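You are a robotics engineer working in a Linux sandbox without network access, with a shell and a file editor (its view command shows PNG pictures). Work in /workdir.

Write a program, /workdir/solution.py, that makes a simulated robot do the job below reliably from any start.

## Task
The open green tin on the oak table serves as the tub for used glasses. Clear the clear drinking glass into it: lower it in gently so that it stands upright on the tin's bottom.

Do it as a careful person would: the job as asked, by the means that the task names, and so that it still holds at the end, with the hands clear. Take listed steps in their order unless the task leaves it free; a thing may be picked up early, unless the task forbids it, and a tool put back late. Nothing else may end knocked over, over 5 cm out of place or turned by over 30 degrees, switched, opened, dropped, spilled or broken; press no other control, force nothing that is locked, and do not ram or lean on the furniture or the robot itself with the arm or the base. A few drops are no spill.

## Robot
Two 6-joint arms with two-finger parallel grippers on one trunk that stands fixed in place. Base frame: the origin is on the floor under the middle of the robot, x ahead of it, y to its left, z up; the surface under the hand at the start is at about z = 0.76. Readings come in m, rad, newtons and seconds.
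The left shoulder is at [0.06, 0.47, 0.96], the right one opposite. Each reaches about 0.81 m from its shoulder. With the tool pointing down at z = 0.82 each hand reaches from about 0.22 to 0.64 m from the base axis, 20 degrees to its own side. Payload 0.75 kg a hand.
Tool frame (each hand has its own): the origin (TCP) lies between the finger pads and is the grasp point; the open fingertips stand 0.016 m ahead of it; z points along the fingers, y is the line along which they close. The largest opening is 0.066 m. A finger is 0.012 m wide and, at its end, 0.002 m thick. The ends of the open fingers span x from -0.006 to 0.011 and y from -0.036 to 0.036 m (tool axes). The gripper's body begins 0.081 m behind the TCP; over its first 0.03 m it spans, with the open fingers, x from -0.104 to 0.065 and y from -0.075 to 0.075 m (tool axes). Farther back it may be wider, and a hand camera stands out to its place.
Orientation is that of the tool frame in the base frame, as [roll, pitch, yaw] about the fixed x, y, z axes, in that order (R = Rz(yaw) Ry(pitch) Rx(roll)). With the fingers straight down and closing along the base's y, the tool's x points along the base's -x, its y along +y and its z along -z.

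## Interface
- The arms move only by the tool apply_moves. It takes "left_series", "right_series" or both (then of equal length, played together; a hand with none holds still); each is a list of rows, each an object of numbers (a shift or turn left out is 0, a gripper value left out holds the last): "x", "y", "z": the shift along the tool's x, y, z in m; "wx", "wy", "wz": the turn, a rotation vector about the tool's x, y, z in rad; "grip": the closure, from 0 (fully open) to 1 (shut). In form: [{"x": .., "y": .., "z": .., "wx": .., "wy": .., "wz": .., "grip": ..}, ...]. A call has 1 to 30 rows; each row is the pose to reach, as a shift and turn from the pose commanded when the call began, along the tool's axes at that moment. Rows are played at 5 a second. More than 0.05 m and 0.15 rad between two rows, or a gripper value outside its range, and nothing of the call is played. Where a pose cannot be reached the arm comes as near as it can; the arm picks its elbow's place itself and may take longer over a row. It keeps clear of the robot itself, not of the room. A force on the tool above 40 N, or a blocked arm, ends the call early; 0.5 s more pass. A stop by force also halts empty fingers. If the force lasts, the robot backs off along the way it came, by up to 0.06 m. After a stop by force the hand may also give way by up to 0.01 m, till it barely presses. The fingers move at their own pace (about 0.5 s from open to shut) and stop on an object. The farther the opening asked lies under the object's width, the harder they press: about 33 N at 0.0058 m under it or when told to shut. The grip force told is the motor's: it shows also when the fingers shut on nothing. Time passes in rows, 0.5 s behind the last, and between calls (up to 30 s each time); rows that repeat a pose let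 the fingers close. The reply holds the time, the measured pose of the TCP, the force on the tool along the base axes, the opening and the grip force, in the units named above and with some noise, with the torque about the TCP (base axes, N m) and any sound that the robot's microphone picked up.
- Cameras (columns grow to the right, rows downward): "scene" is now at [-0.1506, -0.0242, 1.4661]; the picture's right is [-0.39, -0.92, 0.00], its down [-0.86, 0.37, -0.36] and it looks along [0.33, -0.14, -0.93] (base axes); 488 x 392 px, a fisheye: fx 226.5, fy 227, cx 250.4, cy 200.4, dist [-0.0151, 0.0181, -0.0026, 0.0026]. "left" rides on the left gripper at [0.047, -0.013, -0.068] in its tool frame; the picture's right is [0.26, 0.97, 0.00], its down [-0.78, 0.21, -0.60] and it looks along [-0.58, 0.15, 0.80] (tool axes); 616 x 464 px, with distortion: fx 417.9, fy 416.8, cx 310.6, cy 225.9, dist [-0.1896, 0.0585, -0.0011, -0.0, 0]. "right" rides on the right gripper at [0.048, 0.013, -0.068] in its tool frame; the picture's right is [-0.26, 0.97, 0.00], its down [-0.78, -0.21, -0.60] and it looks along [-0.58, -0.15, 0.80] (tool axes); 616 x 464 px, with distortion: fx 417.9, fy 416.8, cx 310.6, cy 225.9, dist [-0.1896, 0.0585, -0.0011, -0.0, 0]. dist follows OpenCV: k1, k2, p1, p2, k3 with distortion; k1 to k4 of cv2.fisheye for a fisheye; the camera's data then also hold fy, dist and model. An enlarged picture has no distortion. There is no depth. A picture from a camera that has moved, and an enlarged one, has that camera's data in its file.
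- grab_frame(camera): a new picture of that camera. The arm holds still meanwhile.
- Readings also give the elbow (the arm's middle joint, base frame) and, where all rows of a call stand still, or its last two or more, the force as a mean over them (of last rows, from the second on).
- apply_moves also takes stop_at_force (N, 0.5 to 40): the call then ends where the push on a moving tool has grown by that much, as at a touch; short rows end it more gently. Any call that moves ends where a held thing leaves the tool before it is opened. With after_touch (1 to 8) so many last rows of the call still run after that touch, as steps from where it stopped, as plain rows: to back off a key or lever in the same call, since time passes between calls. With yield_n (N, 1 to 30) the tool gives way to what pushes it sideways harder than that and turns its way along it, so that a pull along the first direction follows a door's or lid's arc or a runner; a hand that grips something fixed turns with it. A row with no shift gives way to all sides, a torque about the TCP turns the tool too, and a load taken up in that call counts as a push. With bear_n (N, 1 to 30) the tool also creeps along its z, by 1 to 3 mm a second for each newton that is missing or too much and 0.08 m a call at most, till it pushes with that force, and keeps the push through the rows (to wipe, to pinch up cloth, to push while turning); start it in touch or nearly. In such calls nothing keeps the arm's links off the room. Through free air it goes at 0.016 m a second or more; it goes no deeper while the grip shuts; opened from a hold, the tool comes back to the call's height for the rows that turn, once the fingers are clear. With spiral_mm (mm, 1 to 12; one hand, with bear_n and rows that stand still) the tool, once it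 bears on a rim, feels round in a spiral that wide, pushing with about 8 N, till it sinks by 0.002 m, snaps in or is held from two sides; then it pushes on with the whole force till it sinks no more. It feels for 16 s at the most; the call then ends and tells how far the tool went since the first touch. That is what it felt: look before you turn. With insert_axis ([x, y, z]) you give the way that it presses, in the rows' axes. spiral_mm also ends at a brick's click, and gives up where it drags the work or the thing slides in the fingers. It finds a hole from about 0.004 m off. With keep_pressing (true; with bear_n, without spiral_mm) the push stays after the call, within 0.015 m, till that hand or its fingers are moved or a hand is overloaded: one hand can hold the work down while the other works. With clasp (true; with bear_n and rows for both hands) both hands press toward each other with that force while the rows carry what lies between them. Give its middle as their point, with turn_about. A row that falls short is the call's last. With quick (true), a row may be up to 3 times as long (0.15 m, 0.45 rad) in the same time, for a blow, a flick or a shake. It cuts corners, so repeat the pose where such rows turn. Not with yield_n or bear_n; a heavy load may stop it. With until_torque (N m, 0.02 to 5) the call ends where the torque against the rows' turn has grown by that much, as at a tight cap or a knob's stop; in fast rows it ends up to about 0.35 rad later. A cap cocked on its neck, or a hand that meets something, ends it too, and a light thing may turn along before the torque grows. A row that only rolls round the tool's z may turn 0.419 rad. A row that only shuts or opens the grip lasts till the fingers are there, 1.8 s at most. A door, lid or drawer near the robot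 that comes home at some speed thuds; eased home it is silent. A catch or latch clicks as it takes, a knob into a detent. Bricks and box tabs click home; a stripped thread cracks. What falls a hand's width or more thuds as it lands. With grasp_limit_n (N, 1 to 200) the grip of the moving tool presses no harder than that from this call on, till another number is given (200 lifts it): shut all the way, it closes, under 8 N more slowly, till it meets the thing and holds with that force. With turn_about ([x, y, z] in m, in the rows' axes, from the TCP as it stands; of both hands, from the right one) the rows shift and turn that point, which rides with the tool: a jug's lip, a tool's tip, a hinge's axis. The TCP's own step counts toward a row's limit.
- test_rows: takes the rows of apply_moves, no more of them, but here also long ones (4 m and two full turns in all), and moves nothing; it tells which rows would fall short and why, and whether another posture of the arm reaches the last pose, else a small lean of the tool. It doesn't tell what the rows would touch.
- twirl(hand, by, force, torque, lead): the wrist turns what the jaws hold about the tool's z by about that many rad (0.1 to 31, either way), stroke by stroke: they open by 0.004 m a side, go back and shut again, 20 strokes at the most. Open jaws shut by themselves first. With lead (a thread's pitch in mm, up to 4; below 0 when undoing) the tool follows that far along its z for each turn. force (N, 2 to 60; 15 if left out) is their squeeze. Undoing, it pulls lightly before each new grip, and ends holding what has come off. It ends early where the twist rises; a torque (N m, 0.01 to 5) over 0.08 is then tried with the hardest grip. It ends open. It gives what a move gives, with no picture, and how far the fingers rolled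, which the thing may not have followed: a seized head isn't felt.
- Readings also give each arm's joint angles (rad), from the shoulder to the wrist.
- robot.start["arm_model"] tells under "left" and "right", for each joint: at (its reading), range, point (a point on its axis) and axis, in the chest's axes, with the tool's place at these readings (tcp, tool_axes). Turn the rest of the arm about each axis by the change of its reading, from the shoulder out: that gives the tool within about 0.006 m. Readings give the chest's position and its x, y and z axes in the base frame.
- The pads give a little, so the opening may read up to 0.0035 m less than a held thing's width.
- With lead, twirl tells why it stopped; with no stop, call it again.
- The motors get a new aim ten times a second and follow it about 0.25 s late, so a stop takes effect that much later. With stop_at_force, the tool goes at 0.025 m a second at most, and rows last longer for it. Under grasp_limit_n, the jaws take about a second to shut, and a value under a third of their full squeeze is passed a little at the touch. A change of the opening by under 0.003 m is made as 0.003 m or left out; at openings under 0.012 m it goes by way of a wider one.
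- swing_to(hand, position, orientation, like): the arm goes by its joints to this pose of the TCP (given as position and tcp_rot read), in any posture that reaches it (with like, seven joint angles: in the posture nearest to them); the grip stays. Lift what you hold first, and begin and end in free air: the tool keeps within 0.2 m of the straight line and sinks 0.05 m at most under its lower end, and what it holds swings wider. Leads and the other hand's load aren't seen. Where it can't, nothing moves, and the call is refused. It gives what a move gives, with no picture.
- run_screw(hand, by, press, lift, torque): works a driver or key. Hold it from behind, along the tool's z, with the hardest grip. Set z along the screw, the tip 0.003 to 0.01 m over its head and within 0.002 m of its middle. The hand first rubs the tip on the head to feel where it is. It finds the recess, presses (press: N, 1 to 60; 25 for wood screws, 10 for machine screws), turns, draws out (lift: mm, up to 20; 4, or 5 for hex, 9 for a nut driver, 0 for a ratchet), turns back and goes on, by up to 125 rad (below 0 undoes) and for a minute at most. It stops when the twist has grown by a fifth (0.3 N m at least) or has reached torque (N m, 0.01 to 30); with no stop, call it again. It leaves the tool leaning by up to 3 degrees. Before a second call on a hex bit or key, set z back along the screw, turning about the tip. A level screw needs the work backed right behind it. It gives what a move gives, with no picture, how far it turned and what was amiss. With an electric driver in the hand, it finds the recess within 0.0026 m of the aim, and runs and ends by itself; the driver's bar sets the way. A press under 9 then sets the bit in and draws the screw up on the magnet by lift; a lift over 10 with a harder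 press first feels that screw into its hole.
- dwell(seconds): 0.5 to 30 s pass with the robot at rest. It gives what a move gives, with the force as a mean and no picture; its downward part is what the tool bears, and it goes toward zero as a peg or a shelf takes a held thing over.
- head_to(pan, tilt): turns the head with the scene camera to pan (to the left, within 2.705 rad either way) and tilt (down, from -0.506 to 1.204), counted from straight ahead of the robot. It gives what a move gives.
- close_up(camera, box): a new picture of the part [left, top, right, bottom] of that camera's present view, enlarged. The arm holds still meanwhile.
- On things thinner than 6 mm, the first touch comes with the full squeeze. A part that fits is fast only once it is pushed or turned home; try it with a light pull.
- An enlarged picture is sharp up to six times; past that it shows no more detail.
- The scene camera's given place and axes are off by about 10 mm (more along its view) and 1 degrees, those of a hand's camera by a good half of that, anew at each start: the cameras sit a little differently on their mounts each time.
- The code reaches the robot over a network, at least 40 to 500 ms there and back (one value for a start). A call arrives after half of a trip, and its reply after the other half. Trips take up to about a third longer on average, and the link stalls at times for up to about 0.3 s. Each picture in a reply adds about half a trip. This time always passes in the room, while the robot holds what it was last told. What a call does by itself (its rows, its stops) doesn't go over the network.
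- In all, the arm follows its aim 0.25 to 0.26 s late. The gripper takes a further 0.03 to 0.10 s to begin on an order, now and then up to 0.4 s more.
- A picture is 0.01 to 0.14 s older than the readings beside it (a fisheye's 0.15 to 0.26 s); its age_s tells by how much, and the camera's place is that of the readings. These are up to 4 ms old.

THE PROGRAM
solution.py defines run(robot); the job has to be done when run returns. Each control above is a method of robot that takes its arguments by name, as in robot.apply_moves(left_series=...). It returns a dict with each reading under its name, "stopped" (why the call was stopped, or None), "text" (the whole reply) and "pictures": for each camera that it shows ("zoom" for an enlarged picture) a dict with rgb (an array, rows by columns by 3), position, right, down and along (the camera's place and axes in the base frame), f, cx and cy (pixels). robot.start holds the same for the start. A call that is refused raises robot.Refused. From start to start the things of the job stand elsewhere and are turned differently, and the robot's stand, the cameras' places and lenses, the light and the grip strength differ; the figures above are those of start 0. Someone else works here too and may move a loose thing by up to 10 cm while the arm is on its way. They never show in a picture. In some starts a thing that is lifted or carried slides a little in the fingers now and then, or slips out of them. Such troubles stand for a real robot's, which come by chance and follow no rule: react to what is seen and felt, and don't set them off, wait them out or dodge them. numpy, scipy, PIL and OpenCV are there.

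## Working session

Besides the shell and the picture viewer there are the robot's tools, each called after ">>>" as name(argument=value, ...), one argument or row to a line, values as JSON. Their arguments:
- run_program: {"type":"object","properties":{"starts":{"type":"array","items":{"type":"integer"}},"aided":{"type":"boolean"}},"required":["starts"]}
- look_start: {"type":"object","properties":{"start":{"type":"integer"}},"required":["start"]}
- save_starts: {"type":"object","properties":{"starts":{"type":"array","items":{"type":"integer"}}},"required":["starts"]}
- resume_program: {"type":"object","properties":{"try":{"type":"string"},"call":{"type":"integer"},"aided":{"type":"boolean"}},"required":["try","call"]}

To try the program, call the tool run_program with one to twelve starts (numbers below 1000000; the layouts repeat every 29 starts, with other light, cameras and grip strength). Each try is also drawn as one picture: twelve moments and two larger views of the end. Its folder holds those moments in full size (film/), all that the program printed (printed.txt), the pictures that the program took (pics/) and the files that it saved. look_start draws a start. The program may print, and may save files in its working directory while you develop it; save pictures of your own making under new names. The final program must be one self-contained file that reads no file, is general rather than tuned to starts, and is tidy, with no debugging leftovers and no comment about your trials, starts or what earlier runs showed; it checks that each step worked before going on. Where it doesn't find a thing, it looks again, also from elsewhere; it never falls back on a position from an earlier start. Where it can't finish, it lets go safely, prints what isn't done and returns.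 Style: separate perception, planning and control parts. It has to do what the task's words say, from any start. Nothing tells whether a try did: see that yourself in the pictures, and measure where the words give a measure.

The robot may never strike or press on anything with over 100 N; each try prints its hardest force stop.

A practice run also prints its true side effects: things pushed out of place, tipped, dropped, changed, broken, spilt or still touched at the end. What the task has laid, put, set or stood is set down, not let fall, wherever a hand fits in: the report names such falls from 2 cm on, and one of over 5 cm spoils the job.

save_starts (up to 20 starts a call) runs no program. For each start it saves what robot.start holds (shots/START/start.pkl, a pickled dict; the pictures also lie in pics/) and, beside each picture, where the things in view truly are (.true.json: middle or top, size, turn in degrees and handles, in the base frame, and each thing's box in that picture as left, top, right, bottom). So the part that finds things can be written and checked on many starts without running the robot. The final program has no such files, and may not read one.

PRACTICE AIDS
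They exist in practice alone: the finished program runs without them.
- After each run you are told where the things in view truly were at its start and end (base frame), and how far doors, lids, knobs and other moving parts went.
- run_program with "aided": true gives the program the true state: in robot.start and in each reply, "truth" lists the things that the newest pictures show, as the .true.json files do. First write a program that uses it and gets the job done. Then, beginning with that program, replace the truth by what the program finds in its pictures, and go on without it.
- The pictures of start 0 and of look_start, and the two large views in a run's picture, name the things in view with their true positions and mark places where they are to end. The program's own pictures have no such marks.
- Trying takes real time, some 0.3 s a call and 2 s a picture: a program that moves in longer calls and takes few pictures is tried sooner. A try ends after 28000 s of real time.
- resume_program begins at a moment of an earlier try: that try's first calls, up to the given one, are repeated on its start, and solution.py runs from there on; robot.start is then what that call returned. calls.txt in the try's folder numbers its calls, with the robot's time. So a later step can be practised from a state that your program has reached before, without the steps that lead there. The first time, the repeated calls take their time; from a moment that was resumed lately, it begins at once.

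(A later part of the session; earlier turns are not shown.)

```bash
cd /workdir && cat src/b_perception.py src/z_debug.py
```

```text
# ---------------------------------------------------------------- perception

class View:
    """A picture with its camera; shift corrects the camera's given place."""

    def __init__(self, picture, shift=0.0):
        self.data = picture
        self.position = np.asarray(picture["position"], float) + shift
        self.axes = np.array([picture["right"], picture["down"], picture["along"]], float)
        self.rgb = cv2.GaussianBlur(np.asarray(picture["rgb"], np.float32), (0, 0), 0.6)
        total = self.rgb.sum(axis=2) + 24.0
        red, green, blue = np.moveaxis(self.rgb, 2, 0) / total
        self.brightness = np.log(total)
        self.greenness = green - np.maximum(red, blue)
        self.yellowness = (red + green) / 2 - blue
        self.redness = red - green

    def project(self, points):
        """The pixels (column, row) of points; far outside for those out of sight."""
        x, y, z = np.moveaxis((points - self.position) @ self.axes.T, -1, 0)
        model, k = self.data.get("model"), self.data.get("dist")
        off_axis = np.hypot(x, y) + 1e-9
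        angle = np.arctan2(off_axis, z)
        if model == "fisheye":
            scale = angle * np.polyval([k[3], k[2], k[1], k[0], 1.0], angle ** 2) / off_axis
            a, b = x * scale, y * scale
            hidden = angle > 1.5
        else:
            a, b = x / np.maximum(z, 1e-6), y / np.maximum(z, 1e-6)
            hidden = angle > 1.35
            if model is not None:
                r2 = a * a + b * b
                scale = np.polyval([k[4], k[1], k[0], 1.0], r2)
                a, b = (a * scale + 2 * k[2] * a * b + k[3] * (r2 + 2 * a * a),
                        b * scale + 2 * k[3] * a * b + k[2] * (r2 + 2 * b * b))
                hidden = angle > 1.0
        pixels = np.stack([self.data["cx"] + self.data["f"] * a,
                           self.data["cy"] + self.data.get("fy", self.data["f"]) * b], axis=-1)
        return np.where(hidden[..., None], -1e4, pixels)

    @staticmethod
    def sample(image, pixels):
        """The image's values at the pixels; NaN outside."""
        return ndimage.map_coordinates(image, [pixels[..., 1], pixels[..., 0]], order=1, cval=np.nan)

    def onto(self, point, z):
        """Where the line of sight through a point has the height z."""
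        sight = point - self.position
        return self.position + sight * (z - self.position[2]) / sight[2]

    def pixels_per_metre(self, point):
        step = 0.001 * unit(np.cross(point - self.position, UP))
        return np.linalg.norm(self.project(point + step) - self.project(point)) / 0.001

    def rectify(self, image, grid):
        """The image as seen on a level grid of points."""
        cell = np.linalg.norm(grid[1, 0] - grid[0, 0])
        blur = 0.4 * cell * self.pixels_per_metre(grid[len(grid) // 2, grid.shape[1] // 2])
        if blur > 0.5:
            image = cv2.GaussianBlur(image, (0, 0), min(blur, 3.0))
        return self.sample(image, self.project(grid))


@dataclass
class Circle:
    centre: np.ndarray
    normal: np.ndarray
    support: float          # the share of the circle that the picture confirms


def level_grid(centre, half, cell):
    steps = np.arange(-half, half + cell / 2, cell)
    x, y = np.meshgrid(steps, steps, indexing="ij")
    return np.dstack([x, y, np.zeros_like(x)]) + centre


def peaks(score, spacing, count):
    """The indices of the highest local maxima of a map."""
    found = np.argwhere((score == ndimage.maximum_filter(score, spacing)) & (score > 0))
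    return [tuple(index) for index in found[np.argsort(-score[tuple(found.T)])[:count]]]


def dark_line(view, pixels, step, scale):
    """Along each profile, how much darker a rim-wide band is than both its sides."""
    band = 0.0026 * scale / step
    profile = ndimage.gaussian_filter1d(view.sample(view.brightness, pixels), max(0.3 * band, 0.5), axis=1)
    side = int(round(band + 1.2 / step))
    padded = np.pad(profile, ((0, 0), (side, side)), constant_values=np.nan)
    return (np.minimum(padded[:, :-2 * side], padded[:, 2 * side:]) - profile) / 0.09


def grey_to_colour(view, pixels, step, scale):
    """Along each profile, the step from the tin's grey inside to its paint or the oak."""
    profile = view.sample(view.yellowness, pixels)
    return ndimage.gaussian_filter1d(profile, 1.2 / step, axis=1, order=1) * (3.0 / step) / 0.03


def fit_circle(view, detector, centre, radius, windows, tilt_sigma):
    """Fit a nearly level circle of known radius to where the detector exceeds 1."""
    spokes = bearing(np.linspace(0, 2 * np.pi, 90, endpoint=False))
    tangents = np.cross(UP, spokes)
    prior = np.array([0.05, 0.05, 0.03, tilt_sigma, tilt_sigma])
    step = 0.5

    def outline(change, turned=0.0):
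        tilt = Rotation.from_rotvec([change[3], change[4], 0.0])
        return view.project(centre + change[:3] + radius * tilt.apply(spokes + turned * tangents))

    change = np.zeros(5)
    for window in windows:
        pixels = outline(change)
        along = outline(change, 0.01) - pixels
        outward = np.stack([along[:, 1], -along[:, 0]], axis=1)
        outward /= np.linalg.norm(outward, axis=1, keepdims=True) + 1e-9
        outward *= np.sign(np.median(np.sum(outward * (pixels - view.project(centre + change[:3])), axis=1)))
        scale = np.clip(view.pixels_per_metre(centre + change[:3]), 100.0, 8000.0)
        width = max(window * scale, 1.5)
        offsets = np.arange(-1, 1, step / (width + 0.006 * scale + 6)) * (width + 0.006 * scale + 6)
        response = np.nan_to_num(detector(view, pixels[:, None] + offsets[:, None] * outward[:, None], step, scale))
        response[:, np.abs(offsets) > width] = 0.0
        is_peak = (response == ndimage.maximum_filter1d(response, 3, axis=1)) & (response > 1.0)
        is_peak &= np.abs(offsets) < width - step
        merit = is_peak * np.sqrt(np.abs(response)) * (1.0 - 0.5 * (offsets / width) ** 2)
        seen = is_peak.any(axis=1)
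        if seen.sum() < 15:
            return None
        marks = pixels + offsets[merit.argmax(axis=1), None] * outward

        def misses(change):
            return np.sum((outline(change) - marks) * outward, axis=1)[seen]

        def residuals(change):
            spread = max(0.2 * width, 0.5)
            miss = misses(change) / spread
            return np.r_[np.sign(miss) * np.sqrt(np.log1p(miss ** 2)), change / prior]

        change = least_squares(residuals, change, x_scale=prior).x
    support = np.sum(np.abs(misses(change)) < max(0.0008 * scale, 1.0)) / len(spokes)
    normal = Rotation.from_rotvec([change[3], change[4], 0.0]).apply(UP)
    return Circle(centre + change[:3], normal, support)


def ring_candidates(view, around, half, count):
    """Places at the height of 'around' where a dark ring of the rim's size may lie."""
    cell, side = 0.002, 2.4
    grid = level_grid(around, half + 1.3 * RIM_RADIUS, cell)
    flat = view.rectify(view.brightness, grid).astype(np.float32)
    radii = RIM_RADIUS / cell * np.arange(0.84, 1.2, 0.05)
    votes = np.zeros((len(radii),) + flat.shape, np.float32)

    def shifted(image, by, fill):
        matrix = np.float32([[1, 0, by[1]], [0, 1, by[0]]])
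        return cv2.warpAffine(image, matrix, image.shape[::-1], borderValue=fill)

    for way in bearing(np.linspace(0, np.pi, 18, endpoint=False)):
        ridge = np.minimum(shifted(flat, side * way, np.nan), shifted(flat, -side * way, np.nan)) - flat
        ridge = cv2.dilate(np.clip(np.nan_to_num(ridge) - 0.02, 0.0, 0.12), np.ones((3, 3)))
        ridge -= cv2.blur(ridge, (15, 15))
        for vote, radius in zip(votes, radii):
            vote += shifted(ridge, radius * way, 0.0) + shifted(ridge, -radius * way, 0.0)
    places = []
    for index in peaks(votes.max(axis=0), 15, count):
        size = radii[votes[(slice(None),) + index].argmax()] * cell / RIM_RADIUS
        places.append(view.position + (grid[index] - view.position) / size)
    return places


def find_rims(view, around, half, tilt_sigma):
    """The dark rings near 'around' that may be the rim of the upright glass, best first."""
    rims = [fit_circle(view, dark_line, place, RIM_RADIUS, (0.007, 0.005, 0.003, 0.002), tilt_sigma)
            for place in ring_candidates(view, around, half, 4)]
    return sorted((rim for rim in rims if rim and rim.support > 0.5), key=lambda rim: -rim.support)


def tin_candidates(view, around, half, cell):
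    """Places where a green wall stands below a grey opening of the tin's size."""
    grid = level_grid(around, half, cell)
    green = np.clip((view.greenness - 0.03) / 0.03, 0.0, 1.0)
    grey = (1.0 - green) * np.clip((0.085 - view.yellowness) / 0.03, 0.0, 1.0)
    toward = level(view.position - grid)
    facing = np.arctan2(toward[..., 1], toward[..., 0])

    def share(image, angles, radii, depths):
        return np.mean([np.nan_to_num(view.sample(image, view.project(grid + r * bearing(facing + a) - d * UP)))
                        for a in angles for r in radii for d in depths], axis=0)

    all_round = np.linspace(0, 2 * np.pi, 10, endpoint=False)
    wall = share(green, np.linspace(-0.9, 0.9, 7), [TIN_RADIUS], TIN_HEIGHT * np.array([0.2, 0.5, 0.8]))
    opening = share(grey, all_round, TIN_RADIUS * np.array([0.5, 0.9]), [0.0])
    beyond = share(grey, all_round, [1.15 * TIN_RADIUS], [0.0])
    score = np.sqrt(wall) * opening * (1.0 - 0.5 * beyond)
    return [grid[index] for index in peaks(score, int(0.1 / cell), 2) if score[index] > 0.2]


def fit_tin(view, place, tilt_sigma):
    """The tin's rim, starting from a place within about 2 cm of it."""
    rim = fit_circle(view, grey_to_colour, place, TIN_RADIUS, (0.025, 0.015, 0.008, 0.004, 0.003), tilt_sigma)
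    return rim if rim and rim.support > 0.4 else None


def finger_outline():
    """Points on the open fingers' outline in the tool frame, and their edges' directions."""
    far, near = (np.array([PAD_X + x, FULL_OPENING / 2, TIP_Z]) for x in (-0.005, 0.005))
    back = near + [0.0, 0.001, 0.0]
    corners = [(far + 0.025 * np.array([-0.17, 0.0, -1.0]), far), (far, near),
               (back, back + 0.017 * np.array([0.247, 0.30, -1.0]))]
    shares = np.linspace(0.1, 0.9, 8)[:, None]
    points = np.vstack([a + shares * (b - a) for a, b in corners])
    edges = np.repeat([unit(b - a) for a, b in corners], len(shares), axis=0)
    return np.vstack([points, points * [1, -1, 1]]), np.vstack([edges, -edges * [1, -1, 1]])


def camera_offset(view, pose):
    """Where a hand camera truly sits against its given place (tool axes), from its open fingers.

    Returns the offset and how clearly the fingers showed (0 to 1).
    """
    points, edges = finger_outline()
    points = pose.position + points @ pose.rotation.T
    along = view.project(points + 0.001 * edges @ pose.rotation.T) - view.project(points)
    outward = unit(np.stack([along[:, 1], -along[:, 0]], axis=1))
    offset = np.zeros(3)
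    for cell, reach, margin in ((0.0015, 12, 5.0), (0.0004, 5, 1.5)):
        steps = np.arange(-reach, reach + 1) * cell
        trials = offset + np.stack(np.meshgrid(steps, steps, 1.6 * steps), axis=-1).reshape(-1, 3) @ view.axes
        pixels = view.project(points - trials[:, None])
        inside, outside = (view.sample(view.brightness, pixels + way * margin * outward) for way in (-1, 1))
        contrast = np.clip(np.nan_to_num(outside - inside) / 0.8, 0.0, 1.0).mean(axis=1)
        offset = trials[contrast >= 0.99 * contrast.max()].mean(axis=0)
    return pose.rotation.T @ offset, contrast.max()


def straighten(circle, pose):
    """Correct a level circle seen by a hand for that hand's unread tilt.

    Returns the circle's centre, and the rotation from true to read orientations.
    """
    misread = turn_between(UP, circle.normal)
    return pose.position + misread.T @ (circle.centre - pose.position), misread


@dataclass
class TableMap:
    points: np.ndarray      # a level grid on the table top
    clearance: np.ndarray   # each point's distance to the nearest edge or thing

    def at(self, places):
        cell = self.points[1, 0, 0] - self.points[0, 0, 0]
        index = (places - self.points[0, 0])[..., :2] / cell
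        return ndimage.map_coordinates(self.clearance, np.moveaxis(index, -1, 0), order=1)


def map_table(view, around, glass):
    """The bare stretch of table top on which the glass stands."""
    cell = 0.004
    grid = level_grid(at_height(around, TABLE_Z), 0.36, cell)
    light, yellow, red = (view.rectify(image, grid) for image in (view.brightness, view.yellowness, view.redness))
    with np.errstate(invalid="ignore"):
        oak = (apart(grid, glass) < 0.13) & (yellow > 0.04) & (red > 0.01)
        if not oak.any():
            return TableMap(grid, np.zeros(oak.shape))
        glare = (view.rectify(view.rgb[..., 0], grid) > 235.0) & (yellow > 0.035)
        light = np.minimum(light - np.median(light[oak]), 0.2)      # sunlight makes no edge
        yellow, red = yellow - np.median(yellow[oak]), red - np.median(red[oak])
        smooth = np.hypot(*np.gradient(light)) < np.where(apart(grid, glass) < 0.075, 0.2, 0.09)   # its shadow
        bare = (((np.abs(yellow) < 0.055) & (np.abs(red) < 0.035)) | (glare & (yellow < 0.055) & (red < 0.035)))
        bare &= (light > -0.7) & smooth
    for height in np.linspace(0.0, GLASS_HEIGHT, 8):
        behind = view.onto(at_height(glass, TABLE_Z + height), TABLE_Z)
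        bare |= apart(grid, behind) < GLASS_RADIUS * (1.0 + 0.5 * height / GLASS_HEIGHT)
    specks, count = ndimage.label(~bare, np.ones((3, 3)))
    bare |= (np.bincount(specks.ravel(), minlength=count + 1) < 12)[specks]
    clearance = ndimage.distance_transform_edt(np.pad(bare, 1))[1:-1, 1:-1] * cell - cell / 2
    parts, _ = ndimage.label(clearance > 0.025)
    own = parts.flat[apart(grid, glass).argmin()]
    return TableMap(grid, np.where((parts == own) & (own > 0), clearance, 0.0))




# ======== development logging (not part of the solution) ========
import pickle as _pk, builtins as _b, traceback as _tb
np.set_printoptions(precision=3,suppress=True,linewidth=200)
_f=open('out.txt','w'); _g=open('moves.txt','w'); _LOG=[]; _T={}; _J={}
def print(*a): _f.write(' '.join(map(str,a))+'\n'); _f.flush()
_call=Link.call
def _logged(self,name,**k):
    r=_call(self,name,**k)
    tr={t['name']:t for t in r.get('truth',[])}
    if r.get('pictures'):
        _T.update(tr); _J['seen']='tumbler' in tr
        _LOG.append(dict(name=name,args=k,pics={c:{a:b for a,b in p.items() if a!='rgb'} for c,p in r['pictures'].items()},truth=tr,st={a:b for a,b in self.readings.items() if a not in('pictures','truth','text')},tag=_J.get('tag'),shift=_J['job'].head.shift.copy()))
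    if r.get('stopped'): print('  STOPPED',name,r['stopped'][:150])
    for l in r['text'].split('\n'):
        if not l.startswith(('left_','right_','chest','head pan','time_s','taken','left joints','right joints','stops so','stopped in')) and 'times;' not in l: print('  NOTE',l[:200])
    if 'time_s' in r:
        for h in SHOULDERS:
            _J['fmax']=max(_J.get('fmax',0),np.linalg.norm(r[h+'_contact_force']))
            if h+'_series' in k:
                a=_J['job'].arms[h]; p=a.pose; rad=unit(level(p.wrist-SHOULDERS[h])); F=np.array(r[h+'_contact_force']); row=k[h+'_series'][-1]
                d=p.rotation@np.array([row.get(c,0) for c in 'xyz'])
                _g.write(f"{r['time_s']} {h} {_J.get('tag')} str {stretch(h,p):.3f} cmd r {d@rad*1000:.0f} z {d[2]*1000:.0f} pos {_mm(p.position)} Fr {F@rad:.1f} Fz {F[2]:.1f} |F| {np.linalg.norm(F):.1f} Fb {a.bearing_down:.1f} gap {r[h+'_finger_gap']} gf {r[h+'_grip_force']} {'STOP' if r['stopped'] else ''}\n"); _g.flush()
    return r
Link.call=_logged
def _true(n,dz): return np.array(_T[n]['centre'])+dz*UP if n in _T else np.full(3,np.nan)
def _mm(v): return None if v is None else np.round(np.asarray(v)*1000).astype(int) if np.all(np.isfinite(v)) else '?'
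def _rep(arm,tag):
    if _J['aided']: arm.link.picture(arm.hand)
    g=_T.get('tumbler',{}); p=arm.true_pose
    print(f" {tag} t{arm.link.readings['time_s']} gap {arm.reading('finger_gap')} F {arm.bearing_down:.1f} tcp",_mm(p.position),'str %.3f'%stretch(arm.hand,arm.pose),*(('| glass',_mm(g['centre']),'tilt',g['tilt'],'foot',g['foot_top_z'][0],'intool',_mm(p.rotation.T@(np.array(g['centre'])-p.position))) if g else ()))
def _wrap(cls,name,before=None,after=None):
    f=getattr(cls,name)
    def g(self,*a,**k):
        _J['tag']=name
        if before: before(self,*a)
        r=f(self,*a,**k)
        if after: after(self,r,*a)
        return r
    setattr(cls,name,g)
_wrap(Job,'survey',after=lambda s,r:print('survey t',s.head.link.readings['time_s'],'glass',_mm(s.glass),'err',_mm(s.glass-_true('tumbler',.046)),'tin',_mm(s.tin),'err',_mm(s.tin-_true('games tin',.043)),'tilt',_T.get('tumbler',{}).get('tilt')))
_wrap(Job,'plan',after=lambda s,r:print('plan',r.hold.hand,round(np.degrees(r.hold.lean),1),r.hold.side,_mm(r.spot),r.last_hand))
_wrap(Job,'align_head',after=lambda s,r,a:print('align shift',_mm(s.head.shift),'tin err',_mm(s.tin-_true('games tin',.043))))
_wrap(Arm,'locate',after=lambda s,r,c,z:print('  locate',_mm(r),'err',None if r is None else _mm(r-(_true('tumbler',.046) if z==RIM_Z else _true('games tin',.043))),'skew',np.degrees(Rotation.from_matrix(s.skew).as_rotvec()).round(1),'off',_mm(s.camera_offset),round(float(s.fingers_seen),2)))
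_wrap(Head,'tin_near',after=lambda s,r,p:print('  tin_near err',None if r is None else _mm(r-_true('games tin',.043))) if r is None or _J['job'].pickup else None)
_wrap(Arm,'set_opening',before=lambda s,*a:_rep(s,'preclose') if a[-1]==0 else None,after=lambda s,r,*a:_rep(s,'closed') if a[-1]==0 else None)
_wrap(Job,'lift',after=lambda s,r,a,z:_rep(a,'lifted'))
_wrap(Job,'pick',after=lambda s,r,p:print('  hold lean %.1f'%np.degrees(r[0].lean)))
_wrap(Arm,'lower_to_touch',before=lambda s,g:_rep(s,'over'),after=lambda s,r,g:_rep(s,'touch left %.4f'%r))
_wrap(Job,'set_down',after=lambda s,r,a,g,w:_rep(a,'released'))
_wrap(Job,'let_go',before=lambda s:(s.head.link.picture('scene'),print('  truth',_T.get('tumbler'))) if _J['aided'] else None)
_init=Job.__init__
def _i(self,robot): _J['job']=self; _init(self,robot)
Job.__init__=_i
_run=run
def run(robot):
    _J['aided']='truth' in robot.start
    try: _run(robot)
    except Exception: print(_tb.format_exc()); raise
    finally:
        print('fmax %.0f'%_J.get('fmax',0),'END',_T.get('tumbler',{}).get('centre'),_T.get('tumbler',{}).get('tilt'),_T.get('games tin',{}).get('centre'))
        _pk.dump(_LOG,open('log.pkl','wb'))
```

```bash
cd /workdir && ls runs | tail -30; cat summ.py stops.py mkexp.sh; cat runs/014*15*/out.txt | head -80
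```

```text
010_start35
010_start36
010_start37
010_start38
010_start39
010_start40
010_start41
010_start42
010_start45
011_start35
012_start14
012_start15
012_start2
012_start32
012_start35
012_start41
013_start14
013_start15
013_start2
013_start31
013_start43
013_start44
014_start14
014_start15
014_start2
014_start31
014_start43
014_start44
015_start2
016_start2
import sys,glob,re
for d in sorted(glob.glob(f'runs/{sys.argv[1]}_*'),key=lambda d:int(d.split('start')[1])):
    t=open(d+'/out.txt').read().split('\n')
    plans=[l[5:].split(' [')[0].replace(' None','').rsplit(' ',1)[0] if 'None' in l else l[5:].split(' [')[0]+'>T' for l in t if l.startswith('plan')]
    plans=[p for i,p in enumerate(plans) if i or len(plans)==1]
    print(d[5:],'|',' ; '.join(plans),'|',[l[:4] for l in t if l.startswith(('Done','Not done'))],[l for l in t if l.startswith('fmax')][0][:7],'stops',sum('STOPPED' in l for l in t))
    for l in t:
        if l.startswith(('Setback','While','Traceback','  NOTE')) or 'tin_near err None' in l: print('     ',l[:130])
    for i,l in enumerate(t):
        if l.startswith(' closed') and 'intool' in l:
            seq=[re.search(r'tilt (\d+).*intool \[(.*)\]',x) for x in t[i:i+8] if x.startswith((' closed',' lifted',' over',' touch')) and 'intool' in x][:4]
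            print('      hold',' > '.join(f"{m[1]}deg({','.join(m[2].split())})" for m in seq))
import sys,glob,re,numpy as np
rows=[]
for d in sorted(sum([glob.glob(f'runs/{r}_*') for r in sys.argv[1:]],[])):
    try: L=open(d+'/moves.txt').read().strip().split('\n')
    except: continue
    prev={}
    for l in L:
        m=re.match(r'(\S+) (\w+) (\w+) str (\S+) cmd r (\S+) z (\S+) pos \[(.*)\] Fr (\S+) Fz (\S+) \|F\| (\S+) (?:Fb (\S+) )?gap (\S+) gf (\S+) ?(STOP)?',l)
        if not m: continue
        r=dict(d=d[5:],t=float(m[1]),h=m[2],tag=m[3],s=float(m[4]),r=float(m[5]),z=float(m[6]),pos=np.array(m[7].split(),float),Fr=float(m[8]),Fb=float(m[11] or 'nan'),gf=float(m[13]),stop=bool(m[14]))
        r['p']=prev.get(m[2]); prev[m[2]]=r; rows.append(r)
if __name__=='__main__':
    # torque level per run/hand
    from collections import defaultdict
    T=defaultdict(lambda:[[],[]])
    for r in rows:
        h=np.sqrt(.303**2-(r['s']/2)**2)
        if r['r']<-60 and not r['stop']: T[r['d'],r['h']][0].append(r['Fr']*h)
        if r['r']>60 and not r['stop']: T[r['d'],r['h']][1].append(r['Fr']*h)
    for k,v in T.items():
        n=[r for r in rows if (r['d'],r['h'])==k]
        print(k,'retract %.1f extend %.1f'%(np.median(v[0]) if v[0] else 0,np.median(v[1]) if v[1] else 0),'maxstr %.3f'%max(r['s'] for r in n),'stops',sum(r['stop'] for r in n))
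#!/bin/bash
# mkexp.sh hand seq
python3 - "$1" "$2" <<'P'
import sys,pickle
m=pickle.load(open('/workdir/shots/2/start.pkl','rb'))['arm_model']
s=open('/workdir/sol.py').read()+open('/workdir/exp2.py').read().replace('MODELTXT',repr(m)).replace('HAND;',repr(sys.argv[1])+';').replace('in SEQ','in '+sys.argv[2])
open('/workdir/solution.py','w').write(s)
P
survey t 7.7 glass [ 689 -158  852] err [14 -7  0] tin [694 226 845] err [13  3  0] tilt 0
plan right 45.0 -1 [628  30 760] left
  locate [681 237 842] err [ 0 14 -3] skew [ 3.1 -1.1 -1.1] off [ 2 -6  5] 0.82
align shift [-12  10  25] tin err [ 0 14  0]
survey t 15.8 glass [ 677 -147  852] err [2 4 0] tin [682 236 845] err [ 1 13  0] tilt 0
plan right 42.5 -1 [615  24 760] left
  locate [ 668 -144  852] err [-7  7  0] skew [ 1.5 -2.8 -0.7] off [-7 -1 -2] 0.94
  locate [ 670 -147  854] err [-5  4  2] skew [ 1.2 -3.4 -1.1] off [-7 -1 -2] 0.94
 preclose t31.3 gap 0.066 F 2.6 tcp [ 683 -181  844] str 0.553 | glass [ 675 -151  806] tilt 0 foot 0.76 intool [27 27 30]
 closed t33.2 gap 0.0071 F 3.6 tcp [ 684 -182  844] str 0.553 | glass [ 676 -152  807] tilt 3 foot 0.759 intool [26 28 30]
  hold lean 40.0
 lifted t36.5 gap 0.0053 F -11.7 tcp [ 681 -180  886] str 0.555 | glass [ 679 -145  850] tilt 9 foot 0.797 intool [21 31 34]
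 over t42.5 gap 0.0046 F 1.9 tcp [620 -11 882] str 0.583 | glass [618  25 844] tilt 16 foot 0.787 intool [20 29 39]
 touch left 0.0056 t51.0 gap 0.0046 F 7.2 tcp [624 -10 851] str 0.585 | glass [621  25 813] tilt 15 foot 0.756 intool [20 29 38]
 released t56.5 gap 0.0414 F -7.9 tcp [599 -17 902] str 0.568 | glass [632  25 806] tilt 0 foot 0.76 intool [ 32  14 104]
survey t 64.0 glass [633  33 852] err [1 8 0] tin [681 236 845] err [ 0 13  0] tilt 0
plan left 47.5 1 None left
  locate [634  35 854] err [ 2 10  2] skew [ 3.5 -1.2 -1.9] off [ 1 -5  5] 0.88
  locate [633  29 854] err [1 4 2] skew [ 4.4 -0.2 -3.1] off [ 1 -5  5] 0.88
 preclose t80.9 gap 0.066 F 3.4 tcp [647  60 848] str 0.575 | glass [632  25 806] tilt 0 foot 0.76 intool [ 37 -34  28]
 closed t83.1 gap 0.0067 F 3.0 tcp [648  61 849] str 0.575 | glass [633  25 807] tilt 1 foot 0.76 intool [ 36 -35  27]
  hold lean 45.0
  STOPPED apply_moves stopped in row 5 (left hand): the force on the tool passed its limit at 40 N (the readings are from after the stop); the commanded pose is now the mea
  STOPPED apply_moves stopped in row 8 (left hand): the force on the tool passed its limit at 40 N (the readings are from after the stop); the commanded pose is now the mea
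  STOPPED apply_moves stopped in row 9 (left hand): the force on the tool passed its limit at 40 N (the readings are from after the stop); the commanded pose is now the mea
  STOPPED apply_moves stopped in row 8 (left hand): the force on the tool passed its limit at 40 N (the readings are from after the stop); the commanded pose is now the mea
  STOPPED apply_moves stopped in row 8 (left hand): the force on the tool passed its limit at 40 N (the readings are from after the stop); the commanded pose is now the mea
  STOPPED apply_moves stopped in row 7 (left hand): the force on the tool passed its limit at 40 N (the readings are from after the stop); the commanded pose is now the mea
Setback: the left arm does not get to its goal.
  truth {'name': 'tumbler', 'centre': [0.632, 0.025, 0.869], 'size': [0.08, 0.078, 0.092], 'yaw': 33.0, 'tilt': 2, 'foot_top_z': [0.822, 0.917]}
 over t100.3 gap 0.0062 F -1.0 tcp [647  60 912] str 0.591 | glass [632  25 869] tilt 2 foot 0.822 intool [ 35 -35  30]
 touch left 0.0010 t123.4 gap 0.006 F 8.3 tcp [648  60 849] str 0.574 | glass [634  23 808] tilt 3 foot 0.759 intool [ 35 -36  29]
 released t128.8 gap 0.0421 F -6.5 tcp [614  69 891] str 0.554 | glass [632  26 806] tilt 0 foot 0.76 intool [ 40 -31  82]
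survey t 136.7 glass [632  34 852] err [0 8 0] tin [681 236 845] err [ 0 13  0] tilt 0
plan left 45.0 -1 None left
  locate [634  37 855] err [ 2 11  3] skew [ 3.5 -0.9 -1.8] off [ 1 -5  5] 0.88
  locate [632  30 856] err [0 4 4] skew [ 3.3 -1.8 -2.6] off [ 1 -5  5] 0.88
 preclose t152.1 gap 0.066 F 4.6 tcp [609   3 852] str 0.572 | glass [632  26 806] tilt 0 foot 0.76 intool [37 28 31]
 closed t153.8 gap 0.0069 F 4.5 tcp [609   3 852] str 0.573 | glass [635  24 807] tilt 2 foot 0.759 intool [35 29 33]
  hold lean 47.5
  STOPPED apply_moves stopped in row 5 (left hand): the force on the tool passed its limit at 40 N (the readings are from after the stop); the commanded pose is now the mea
  STOPPED apply_moves stopped in row 8 (left hand): the force on the tool passed its limit at 40 N (the readings are from after the stop); the commanded pose is now the mea
  STOPPED apply_moves stopped in row 9 (left hand): the force on the tool passed its limit at 40 N (the readings are from after the stop); the commanded pose is now the mea
 lifted t167.1 gap 0.0064 F -11.0 tcp [613   2 978] str 0.585 | glass [643  22 935] tilt 7 foot 0.883 intool [33 32 33]
  tin_near err [-1 13  0]
  STOPPED apply_moves stopped in row 3 (left hand): the force on the tool passed its limit at 40 N (the readings are from after the stop); the commanded pose is now the mea
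  STOPPED apply_moves stopped in row 5 (left hand): the force on the tool passed its limit at 40 N (the readings are from after the stop); the commanded pose is now the mea
  tin_near err [ 0 16  0]
  tin_near err [ 2 17  0]
 over t176.8 gap 0.0032 F -10.7 tcp [671 279 977] str 0.511 | glass [698 308 931] tilt 16 foot 0.873 intool [23 31 47]
 touch left 0.0116 t198.0 gap 0.0025 F 9.6 tcp [673 276 868] str 0.492 | glass [703 303 817] tilt 15 foot 0.759 intool [25 30 52]
 released t203.5 gap 0.0416 F -7.8 tcp [643 291 911] str 0.469 | glass [692 300 810] tilt 0 foot 0.764 intool [ 43  12 103]
survey t 209.9 glass [698 316 852] err [ 6 16 -4] tin [700 302 845] err [ 0 15  0] tilt 0
Done: the glass stands upright in the tin.
fmax 36 END [0.692, 0.3, 0.81] 0 [0.7, 0.287, 0.802]
```

```bash
cd /workdir && grep -n "" runs/014_start15/moves.txt | sed -n '/ 15[0-9]\./,$p' | awk -F: '{print $2}' | awk '$1>150' | head -40; ls runs/014_start15 runs/014_start15/film; cat runs/014_start15/printed.txt | tail -5
```

```text
runs/014_start15:
calls.txt
film
film.png
log.pkl
moves.txt
out.txt
pics
printed.txt
solution.py

runs/014_start15/film:
00_0s.png
01_8s.png
02_29s.png
03_46s.png
04_63s.png
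05_81s.png
06_93s.png
07_106s.png
08_125s.png
09_152s.png
10_180s.png
11_211s.png
```

```bash
cd /workdir && cat exp2.py; cat runs/015_start2/out.txt; cat runs/016_start2/out.txt
```

```text
import pickle
np.set_printoptions(precision=3,suppress=True,linewidth=200)
def torques(r,hand,model):
    m=model[hand]; q=np.array(r[hand+'_joint angles'])-np.array(m['at']); R=np.eye(3); t=np.zeros(3); out=[]
    F=np.array(r[hand+'_contact_force']); M=np.array(r[hand+'_moment']); p=np.array(r[hand+'_position'])-[0,0,0.96]
    for a,pt,dq in zip(np.array(m['axis']),np.array(m['point']),q):
        if not a.any(): continue
        a=R@a; pt=R@pt+t
        out.append(a@(np.cross(p-pt,F)+M))
        D=Rotation.from_rotvec(a*dq).as_matrix(); R=D@R; t=D@(t-pt)+pt
    return np.array(out)
MODEL=MODELTXT
def run(robot):
    link=Link(robot); hand=HAND; arm=Arm(link,hand); f=open('out.txt','w')
    def rep(tag,r):
        g=[t for t in robot.grab_frame(camera=hand).get('truth',[]) if t['name']=='tumbler']
        print(tag,np.round(arm.pose.position*1000),'s %.4f'%stretch(hand,arm.pose),'q',np.array(r[hand+'_joint angles'])[[0,1,3,4,5,6]],'tau',torques(r,hand,MODEL).round(1),'F %.0f Fb %.0f'%(np.linalg.norm(r[hand+'_contact_force']),arm.bearing_down),r[hand+'_finger_gap'],g[0]['centre'] if g else '','STOP' if r.get('stopped') else '',file=f,flush=True)
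    def go(dr,dz,n=1):
        p=arm.pose; d=p.rotation.T@(dr*unit(level(p.wrist-SHOULDERS[hand]))+dz*UP)
        r=link.call('apply_moves',**{hand+'_series':[dict(zip('xyz',map(float,d*(i+1)/n))) for i in range(n)]}); rep(f'{dr*1000:.0f},{dz*1000:.0f}/{n}',r)
    rep('start',link.call('dwell',seconds=0.5))
    for a in SEQ: go(*a)
start [604.  14. 848.] s 0.5704 q [ 0.648  0.988  0.881  0.367  0.518 -0.469] tau [ 0.  -0.2  3.4 -0.1  2.7  0.1] F 22 Fb 5 0.0068 [0.622, 0.024, 0.808] 
0,10/1 [602.  14. 848.] s 0.5705 q [ 0.649  0.988  0.88   0.36   0.524 -0.464] tau [ 0.4  1.8  2.8 -0.2  1.4 -0.1] F 12 Fb -1 0.0067 [0.622, 0.024, 0.808] 
0,10/1 [601.  14. 848.] s 0.5711 q [ 0.649  0.988  0.874  0.361  0.543 -0.464] tau [ 0.2  3.4  2.8 -0.2  1.  -0. ] F 8 Fb -4 0.0067 [0.621, 0.024, 0.808] 
0,10/1 [599.  15. 848.] s 0.5713 q [ 0.649  0.984  0.873  0.351  0.564 -0.452] tau [-0.2  4.8  3.  -0.2  0.6  0.1] F 7 Fb -7 0.0066 [0.619, 0.026, 0.808] 
0,10/1 [598.  16. 848.] s 0.5720 q [ 0.649  0.983  0.867  0.34   0.586 -0.436] tau [ 0.3  7.6  5.  -0.2  1.5  0.1] F 11 Fb -11 0.0065 [0.617, 0.027, 0.807] 
0,10/1 [596.  18. 852.] s 0.5720 q [ 0.649  0.976  0.864  0.33   0.607 -0.424] tau [ 0.3  8.8  5.5 -0.2  1.5  0.1] F 13 Fb -13 0.0065 [0.616, 0.029, 0.811] 
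0,10/1 [597.  17. 870.] s 0.5728 q [ 0.649  0.948  0.859  0.321  0.625 -0.417] tau [ 0.1  6.4  4.2 -0.3  1.2  0. ] F 10 Fb -9 0.008 [0.623, 0.027, 0.814] 
0,10/1 [597.  17. 876.] s 0.5740 q [ 0.648  0.944  0.845  0.311  0.648 -0.403] tau [-0.1  8.4  5.5 -0.4  1.6  0. ] F 12 Fb -12 0.0021 [0.617, 0.026, 0.81] 
0,10/1 [597.  16. 888.] s 0.5754 q [ 0.649  0.932  0.833  0.302  0.67  -0.393] tau [-0.3  5.8  3.6 -0.4  0.9  0. ] F 9 Fb -8 0.0 [0.598, 0.012, 0.81] 
0,10/1 [597.  16. 894.] s 0.5756 q [ 0.649  0.923  0.829  0.298  0.674 -0.391] tau [ 0.7  2.3  4.3 -0.2  2.7  0. ] F 19 Fb 0 0.0 [0.596, 0.014, 0.806] STOP
0,10/1 [596.  17. 895.] s 0.5762 q [ 0.649  0.923  0.82   0.293  0.696 -0.384] tau [ 0.9  4.7  5.7 -0.2  3.2  0. ] F 20 Fb -3 0.0 [0.596, 0.014, 0.806] 
0,10/1 [596.  17. 900.] s 0.5780 q [ 0.649  0.923  0.799  0.284  0.723 -0.372] tau [ 0.4  5.1  5.  -0.3  2.5  0. ] F 15 Fb -4 0.0 [0.596, 0.014, 0.806] 
0,10/1 [595.  18. 902.] s 0.5795 q [ 0.649  0.923  0.787  0.278  0.745 -0.363] tau [ 0.3  6.1  4.8 -0.3  1.9  0. ] F 12 Fb -7 0.0 [0.596, 0.014, 0.806] 
0,10/1 [594.  18. 907.] s 0.5807 q [ 0.649  0.922  0.773  0.271  0.768 -0.354] tau [-0.3  6.6  4.3 -0.4  1.2 -0. ] F 10 Fb -9 0.0 [0.596, 0.014, 0.806] 
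0,10/1 [594.  18. 918.] s 0.5824 q [ 0.649  0.913  0.752  0.264  0.794 -0.344] tau [ 0.3  6.6  4.3 -0.3  1.3  0. ] F 10 Fb -9 0.0 [0.596, 0.014, 0.806] 
0,10/1 [595.  18. 928.] s 0.5846 q [ 0.649  0.911  0.724  0.257  0.824 -0.333] tau [ 0.2  6.4  4.2 -0.3  1.3 -0. ] F 10 Fb -9 0.0 [0.596, 0.014, 0.806] 
0,10/1 [595.  18. 937.] s 0.5866 q [ 0.649  0.906  0.7    0.25   0.852 -0.323] tau [-0.3  7.3  4.8 -0.4  1.4  0. ] F 11 Fb -10 0.0 [0.596, 0.014, 0.806] 
start [624.  -4. 866.] s 0.5797 q [ 0.654  1.04   0.785  0.417  0.429 -0.482] tau [ 1.6 -0.7  3.3  0.   2.6  0. ] F 28 Fb 5 0.0 [0.636, 0.02, 0.806] 
0,10/1 [622.  -4. 864.] s 0.5798 q [ 0.654  1.04   0.784  0.407  0.443 -0.466] tau [0.7 1.  1.5 0.  0.9 0. ] F 7 Fb -0 0.0 [0.636, 0.02, 0.806] 
0,10/1 [621.  -3. 862.] s 0.5793 q [ 0.654  1.04   0.784  0.394  0.452 -0.454] tau [-0.9  2.4  0.2 -0.1 -0.8  0. ] F 9 Fb -5 0.0 [0.636, 0.02, 0.806] 
0,10/1 [620.  -2. 862.] s 0.5799 q [ 0.654  1.038  0.782  0.379  0.471 -0.436] tau [-0.2  5.5  3.6 -0.3  1.1  0. ] F 8 Fb -7 0.0 [0.636, 0.02, 0.806] 
0,10/1 [619.  -2. 868.] s 0.5799 q [ 0.654  1.026  0.778  0.365  0.489 -0.421] tau [-0.6  5.8  2.8 -0.2  0.3  0. ] F 10 Fb -9 0.0 [0.636, 0.02, 0.806] 
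0,10/1 [618.  -2. 877.] s 0.5806 q [ 0.654  1.014  0.771  0.351  0.51  -0.405] tau [ 0.2  6.7  4.5 -0.3  1.5  0. ] F 10 Fb -9 0.0 [0.636, 0.02, 0.806] 
0,10/1 [618.  -2. 888.] s 0.5816 q [ 0.654  1.     0.764  0.34   0.531 -0.393] tau [ 0.2  6.7  4.5 -0.2  1.5  0.1] F 10 Fb -9 0.0 [0.636, 0.02, 0.806] 
0,10/1 [619.  -2. 898.] s 0.5829 q [ 0.654  0.991  0.749  0.325  0.555 -0.375] tau [-0.1  7.1  4.8 -0.4  1.6 -0. ] F 11 Fb -9 0.0 [0.636, 0.02, 0.806] 
0,10/1 [618.  -2. 908.] s 0.5838 q [ 0.656  0.979  0.738  0.314  0.574 -0.363] tau [ 0.1  6.7  4.4 -0.3  1.4  0.1] F 10 Fb -9 0.0 [0.636, 0.02, 0.806] 
0,10/1 [618.  -2. 917.] s 0.5846 q [ 0.656  0.969  0.726  0.305  0.597 -0.351] tau [-0.   7.   4.6 -0.3  1.4  0.1] F 10 Fb -9 0.0 [0.636, 0.02, 0.806] 
0,10/1 [618.  -1. 927.] s 0.5859 q [ 0.656  0.96   0.71   0.293  0.62  -0.337] tau [-0.3  6.3  4.3 -0.3  1.4  0. ] F 10 Fb -8 0.0 [0.636, 0.02, 0.806] 
0,10/1 [618.  -1. 937.] s 0.5878 q [ 0.656  0.956  0.682  0.281  0.649 -0.321] tau [ 0.1  6.1  4.1 -0.3  1.3  0. ] F 9 Fb -8 0.0 [0.636, 0.02, 0.806] 
0,10/1 [618.  -2. 947.] s 0.5898 q [ 0.656  0.955  0.653  0.271  0.679 -0.309] tau [-0.7  7.1  4.6 -0.4  1.4  0. ] F 11 Fb -10 0.0 [0.636, 0.02, 0.806] 
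0,10/1 [618.  -2. 957.] s 0.5917 q [ 0.656  0.953  0.623  0.26   0.71  -0.295] tau [-0.2  6.8  4.4 -0.3  1.5  0. ] F 10 Fb -9 0.0 [0.636, 0.02, 0.806] 
0,10/1 [618.  -2. 970.] s 0.5943 q [ 0.656  0.955  0.579  0.25   0.749 -0.279] tau [-0.2  6.4  4.4 -0.3  1.6  0. ] F 10 Fb -8 0.0 [0.636, 0.02, 0.806] 
-3,0/1 [617.  -1. 976.] s 0.5933 q [ 0.656  0.935  0.599  0.251  0.742 -0.281] tau [ 1.6  4.1  6.4 -0.1  4.8 -0. ] F 33 Fb 1 0.0 [0.636, 0.02, 0.806] STOP
-3,0/1 [616.   0. 967.] s 0.5917 q [ 0.656  0.932  0.627  0.255  0.728 -0.286] tau [-1.4 -2.3 -5.1 -0.  -4.1 -0.1] F 30 Fb -3 0.0 [0.636, 0.02, 0.806] 
-3,0/1 [613.   2. 952.] s 0.5887 q [ 0.656  0.93   0.67   0.262  0.714 -0.295] tau [ 1.4  4.1  5.9 -0.1  4.   0. ] F 27 Fb -0 0.0 [0.636, 0.02, 0.806] STOP
-3,0/1 [612.   3. 946.] s 0.5870 q [ 0.656  0.929  0.689  0.264  0.703 -0.298] tau [-1.1 -2.1 -5.2  0.1 -4.  -0. ] F 30 Fb -3 0.0 [0.636, 0.02, 0.806] 
-3,0/1 [609.   5. 933.] s 0.5847 q [ 0.656  0.929  0.724  0.269  0.691 -0.304] tau [ 0.4  3.   4.3 -0.2  2.6  0. ] F 18 Fb -1 0.0 [0.636, 0.02, 0.806] STOP
-3,0/1 [607.   7. 926.] s 0.5830 q [ 0.656  0.927  0.747  0.272  0.681 -0.307] tau [-1.6 -1.8 -5.2 -0.1 -4.  -0.1] F 29 Fb -4 0.0 [0.636, 0.02, 0.806] 
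-3,0/1 [605.   8. 915.] s 0.5804 q [ 0.656  0.925  0.777  0.278  0.668 -0.314] tau [-1.5 -0.8 -6.   0.  -4.8 -0.1] F 37 Fb -7 0.0 [0.636, 0.02, 0.806] 
-3,0/1 [602.  11. 913.] s 0.5766 q [ 0.656  0.906  0.819  0.284  0.649 -0.323] tau [-1.6  0.  -5.8  0.  -4.8 -0. ] F 38 Fb -8 0.0 [0.636, 0.02, 0.806] 
0,-10/1 [602.  10. 912.] s 0.5753 q [ 0.656  0.904  0.831  0.293  0.627 -0.335] tau [-1.3 -1.  -5.4  0.  -4.  -0.1] F 31 Fb -5 0.0 [0.636, 0.02, 0.806] 
0,-10/1 [603.  10. 910.] s 0.5742 q [ 0.656  0.904  0.843  0.304  0.604 -0.346] tau [-0.5 -1.9 -4.8  0.1 -3.1 -0.1] F 24 Fb -2 0.0 [0.636, 0.02, 0.806] 
0,-10/1 [603.  10. 907.] s 0.5723 q [ 0.656  0.904  0.862  0.316  0.578 -0.361] tau [-0.6 -2.9 -4.6  0.1 -2.6 -0.1] F 19 Fb 1 0.0 [0.636, 0.02, 0.806] 
0,-10/1 [604.   9. 907.] s 0.5718 q [ 0.656  0.904  0.869  0.328  0.559 -0.375] tau [-0.9 -4.7 -4.3  0.1 -1.8 -0. ] F 12 Fb 5 0.0 [0.636, 0.02, 0.806] 
0,-10/1 [604.   9. 900.] s 0.5703 q [ 0.656  0.909  0.883  0.34   0.536 -0.389] tau [-0.5 -4.1 -3.5  0.1 -1.3 -0.1] F 9 Fb 5 0.0 [0.636, 0.02, 0.806] 
0,-10/1 [604.   9. 889.] s 0.5688 q [ 0.656  0.922  0.895  0.354  0.513 -0.407] tau [-0.4 -4.6 -4.   0.2 -1.5 -0. ] F 10 Fb 5 0.0 [0.636, 0.02, 0.806] 
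0,-10/1 [604.   9. 880.] s 0.5682 q [ 0.656  0.934  0.904  0.37   0.492 -0.424] tau [-0.2 -4.3 -3.5  0.1 -1.2 -0.1] F 9 Fb 5 0.0 [0.636, 0.02, 0.806] 
0,-10/1 [604.   8. 870.] s 0.5677 q [ 0.656  0.949  0.909  0.382  0.475 -0.438] tau [ 0.1 -4.2 -3.5  0.2 -1.2 -0.1] F 9 Fb 5 0.0 [0.636, 0.02, 0.806] 
```

```bash
cd /workdir && python3 stops.py 012 013 014; awk '$1>150 && $1<178' runs/014_start15/moves.txt
```

```text
('012_start14', 'left') retract 2.6 extend -2.8 maxstr 0.532 stops 0
('012_start14', 'right') retract 1.8 extend -2.8 maxstr 0.584 stops 0
('012_start15', 'left') retract 2.7 extend -2.7 maxstr 0.586 stops 1
('012_start15', 'right') retract 2.2 extend -2.6 maxstr 0.586 stops 0
('012_start2', 'left') retract 2.9 extend -3.1 maxstr 0.521 stops 0
('012_start2', 'right') retract 1.8 extend -2.6 maxstr 0.584 stops 0
('012_start32', 'left') retract 0.6 extend -2.9 maxstr 0.569 stops 0
('012_start35', 'right') retract -1.3 extend -3.0 maxstr 0.573 stops 0
('012_start41', 'right') retract -1.0 extend -1.4 maxstr 0.559 stops 0
('013_start14', 'left') retract 0.2 extend -2.7 maxstr 0.530 stops 0
('013_start14', 'right') retract 2.8 extend -2.9 maxstr 0.588 stops 44
('013_start15', 'left') retract 2.6 extend -2.9 maxstr 0.588 stops 0
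('013_start15', 'right') retract 1.9 extend -2.6 maxstr 0.586 stops 0
('013_start2', 'left') retract 2.6 extend -3.3 maxstr 0.587 stops 39
('013_start2', 'right') retract 2.4 extend -2.7 maxstr 0.587 stops 2
('013_start31', 'right') retract 2.3 extend -3.1 maxstr 0.587 stops 3
('013_start31', 'left') retract 2.4 extend -2.9 maxstr 0.587 stops 15
('013_start43', 'left') retract 2.5 extend -2.8 maxstr 0.588 stops 59
('013_start43', 'right') retract 2.0 extend -3.3 maxstr 0.588 stops 0
('013_start44', 'right') retract -1.7 extend -2.4 maxstr 0.586 stops 0
('013_start44', 'left') retract -2.1 extend -2.9 maxstr 0.588 stops 0
('014_start14', 'left') retract 2.5 extend -2.4 maxstr 0.577 stops 0
('014_start14', 'right') retract 2.6 extend -3.1 maxstr 0.586 stops 0
('014_start15', 'left') retract 2.7 extend -2.7 maxstr 0.591 stops 11
('014_start15', 'right') retract 2.2 extend -2.5 maxstr 0.586 stops 0
('014_start2', 'left') retract 2.7 extend -3.2 maxstr 0.598 stops 46
('014_start2', 'right') retract 2.1 extend -2.9 maxstr 0.589 stops 0
('014_start31', 'right') retract 2.0 extend -3.1 maxstr 0.586 stops 1
('014_start31', 'left') retract 2.4 extend -2.8 maxstr 0.603 stops 39
('014_start43', 'left') retract 2.7 extend -2.8 maxstr 0.589 stops 0
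('014_start43', 'right') retract 2.5 extend -3.0 maxstr 0.589 stops 1
('014_start44', 'right') retract 1.8 extend -2.5 maxstr 0.586 stops 0
('014_start44', 'left') retract 2.3 extend -2.8 maxstr 0.582 stops 0
150.6 left locate str 0.560 cmd r -3 z -26 pos [601  12 867] Fr -27.6 Fz 2.3 |F| 27.8 Fb 4.1 gap 0.066 gf 0.1 
152.1 left locate str 0.572 cmd r 11 z -15 pos [609   3 852] Fr -27.4 Fz 3.5 |F| 27.7 Fb 4.6 gap 0.066 gf 0.0 
153.8 left set_opening str 0.573 cmd r 0 z 0 pos [609   3 852] Fr -20.6 Fz 3.7 |F| 20.9 Fb 4.5 gap 0.0069 gf 24.0 
155.4 left lift str 0.575 cmd r 3 z 40 pos [606   7 853] Fr -3.8 Fz -10.7 |F| 11.4 Fb -10.5 gap 0.0064 gf 23.9 
156.9 left lift str 0.577 cmd r 7 z 40 pos [613   4 886] Fr 3.5 Fz -12.2 |F| 12.7 Fb -12.5 gap 0.0064 gf 24.3 
158.4 left lift str 0.578 cmd r -3 z 91 pos [611   4 894] Fr -13.3 Fz -0.9 |F| 13.4 Fb 0.6 gap 0.0064 gf 24.0 STOP
160.6 left lift str 0.579 cmd r 2 z 84 pos [606   7 892] Fr -18.3 Fz -1.7 |F| 18.4 Fb 0.5 gap 0.0064 gf 24.8 STOP
163.3 left lift str 0.580 cmd r 4 z 86 pos [606   6 903] Fr -2.6 Fz -2.1 |F| 3.4 Fb -1.7 gap 0.0064 gf 24.3 STOP
165.6 left lift str 0.583 cmd r 1 z 75 pos [609   4 944] Fr 10.1 Fz -10.1 |F| 14.3 Fb -11.9 gap 0.0064 gf 24.0 
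167.1 left lift str 0.585 cmd r 2 z 36 pos [613   2 978] Fr -1.1 Fz -11.6 |F| 11.7 Fb -11.0 gap 0.0064 gf 24.0 
168.9 left tin_near str 0.582 cmd r -101 z -2 pos [612   7 985] Fr -34.3 Fz -8.3 |F| 35.3 Fb 0.6 gap 0.0064 gf 23.3 STOP
170.4 left tin_near str 0.572 cmd r -103 z -2 pos [615  30 947] Fr -30.3 Fz -4.8 |F| 30.7 Fb 1.6 gap 0.0064 gf 23.9 STOP
173.5 left tin_near str 0.514 cmd r -114 z 34 pos [651 211 953] Fr 25.6 Fz -4.3 |F| 25.9 Fb -10.5 gap 0.0039 gf 24.1 
174.7 left tin_near str 0.513 cmd r -3 z 24 pos [651 214 979] Fr 25.4 Fz -4.4 |F| 25.8 Fb -11.5 gap 0.0039 gf 24.3 
176.8 left tin_near str 0.511 cmd r -6 z -2 pos [671 279 977] Fr 25.6 Fz -3.4 |F| 25.9 Fb -10.7 gap 0.0032 gf 23.8 
```

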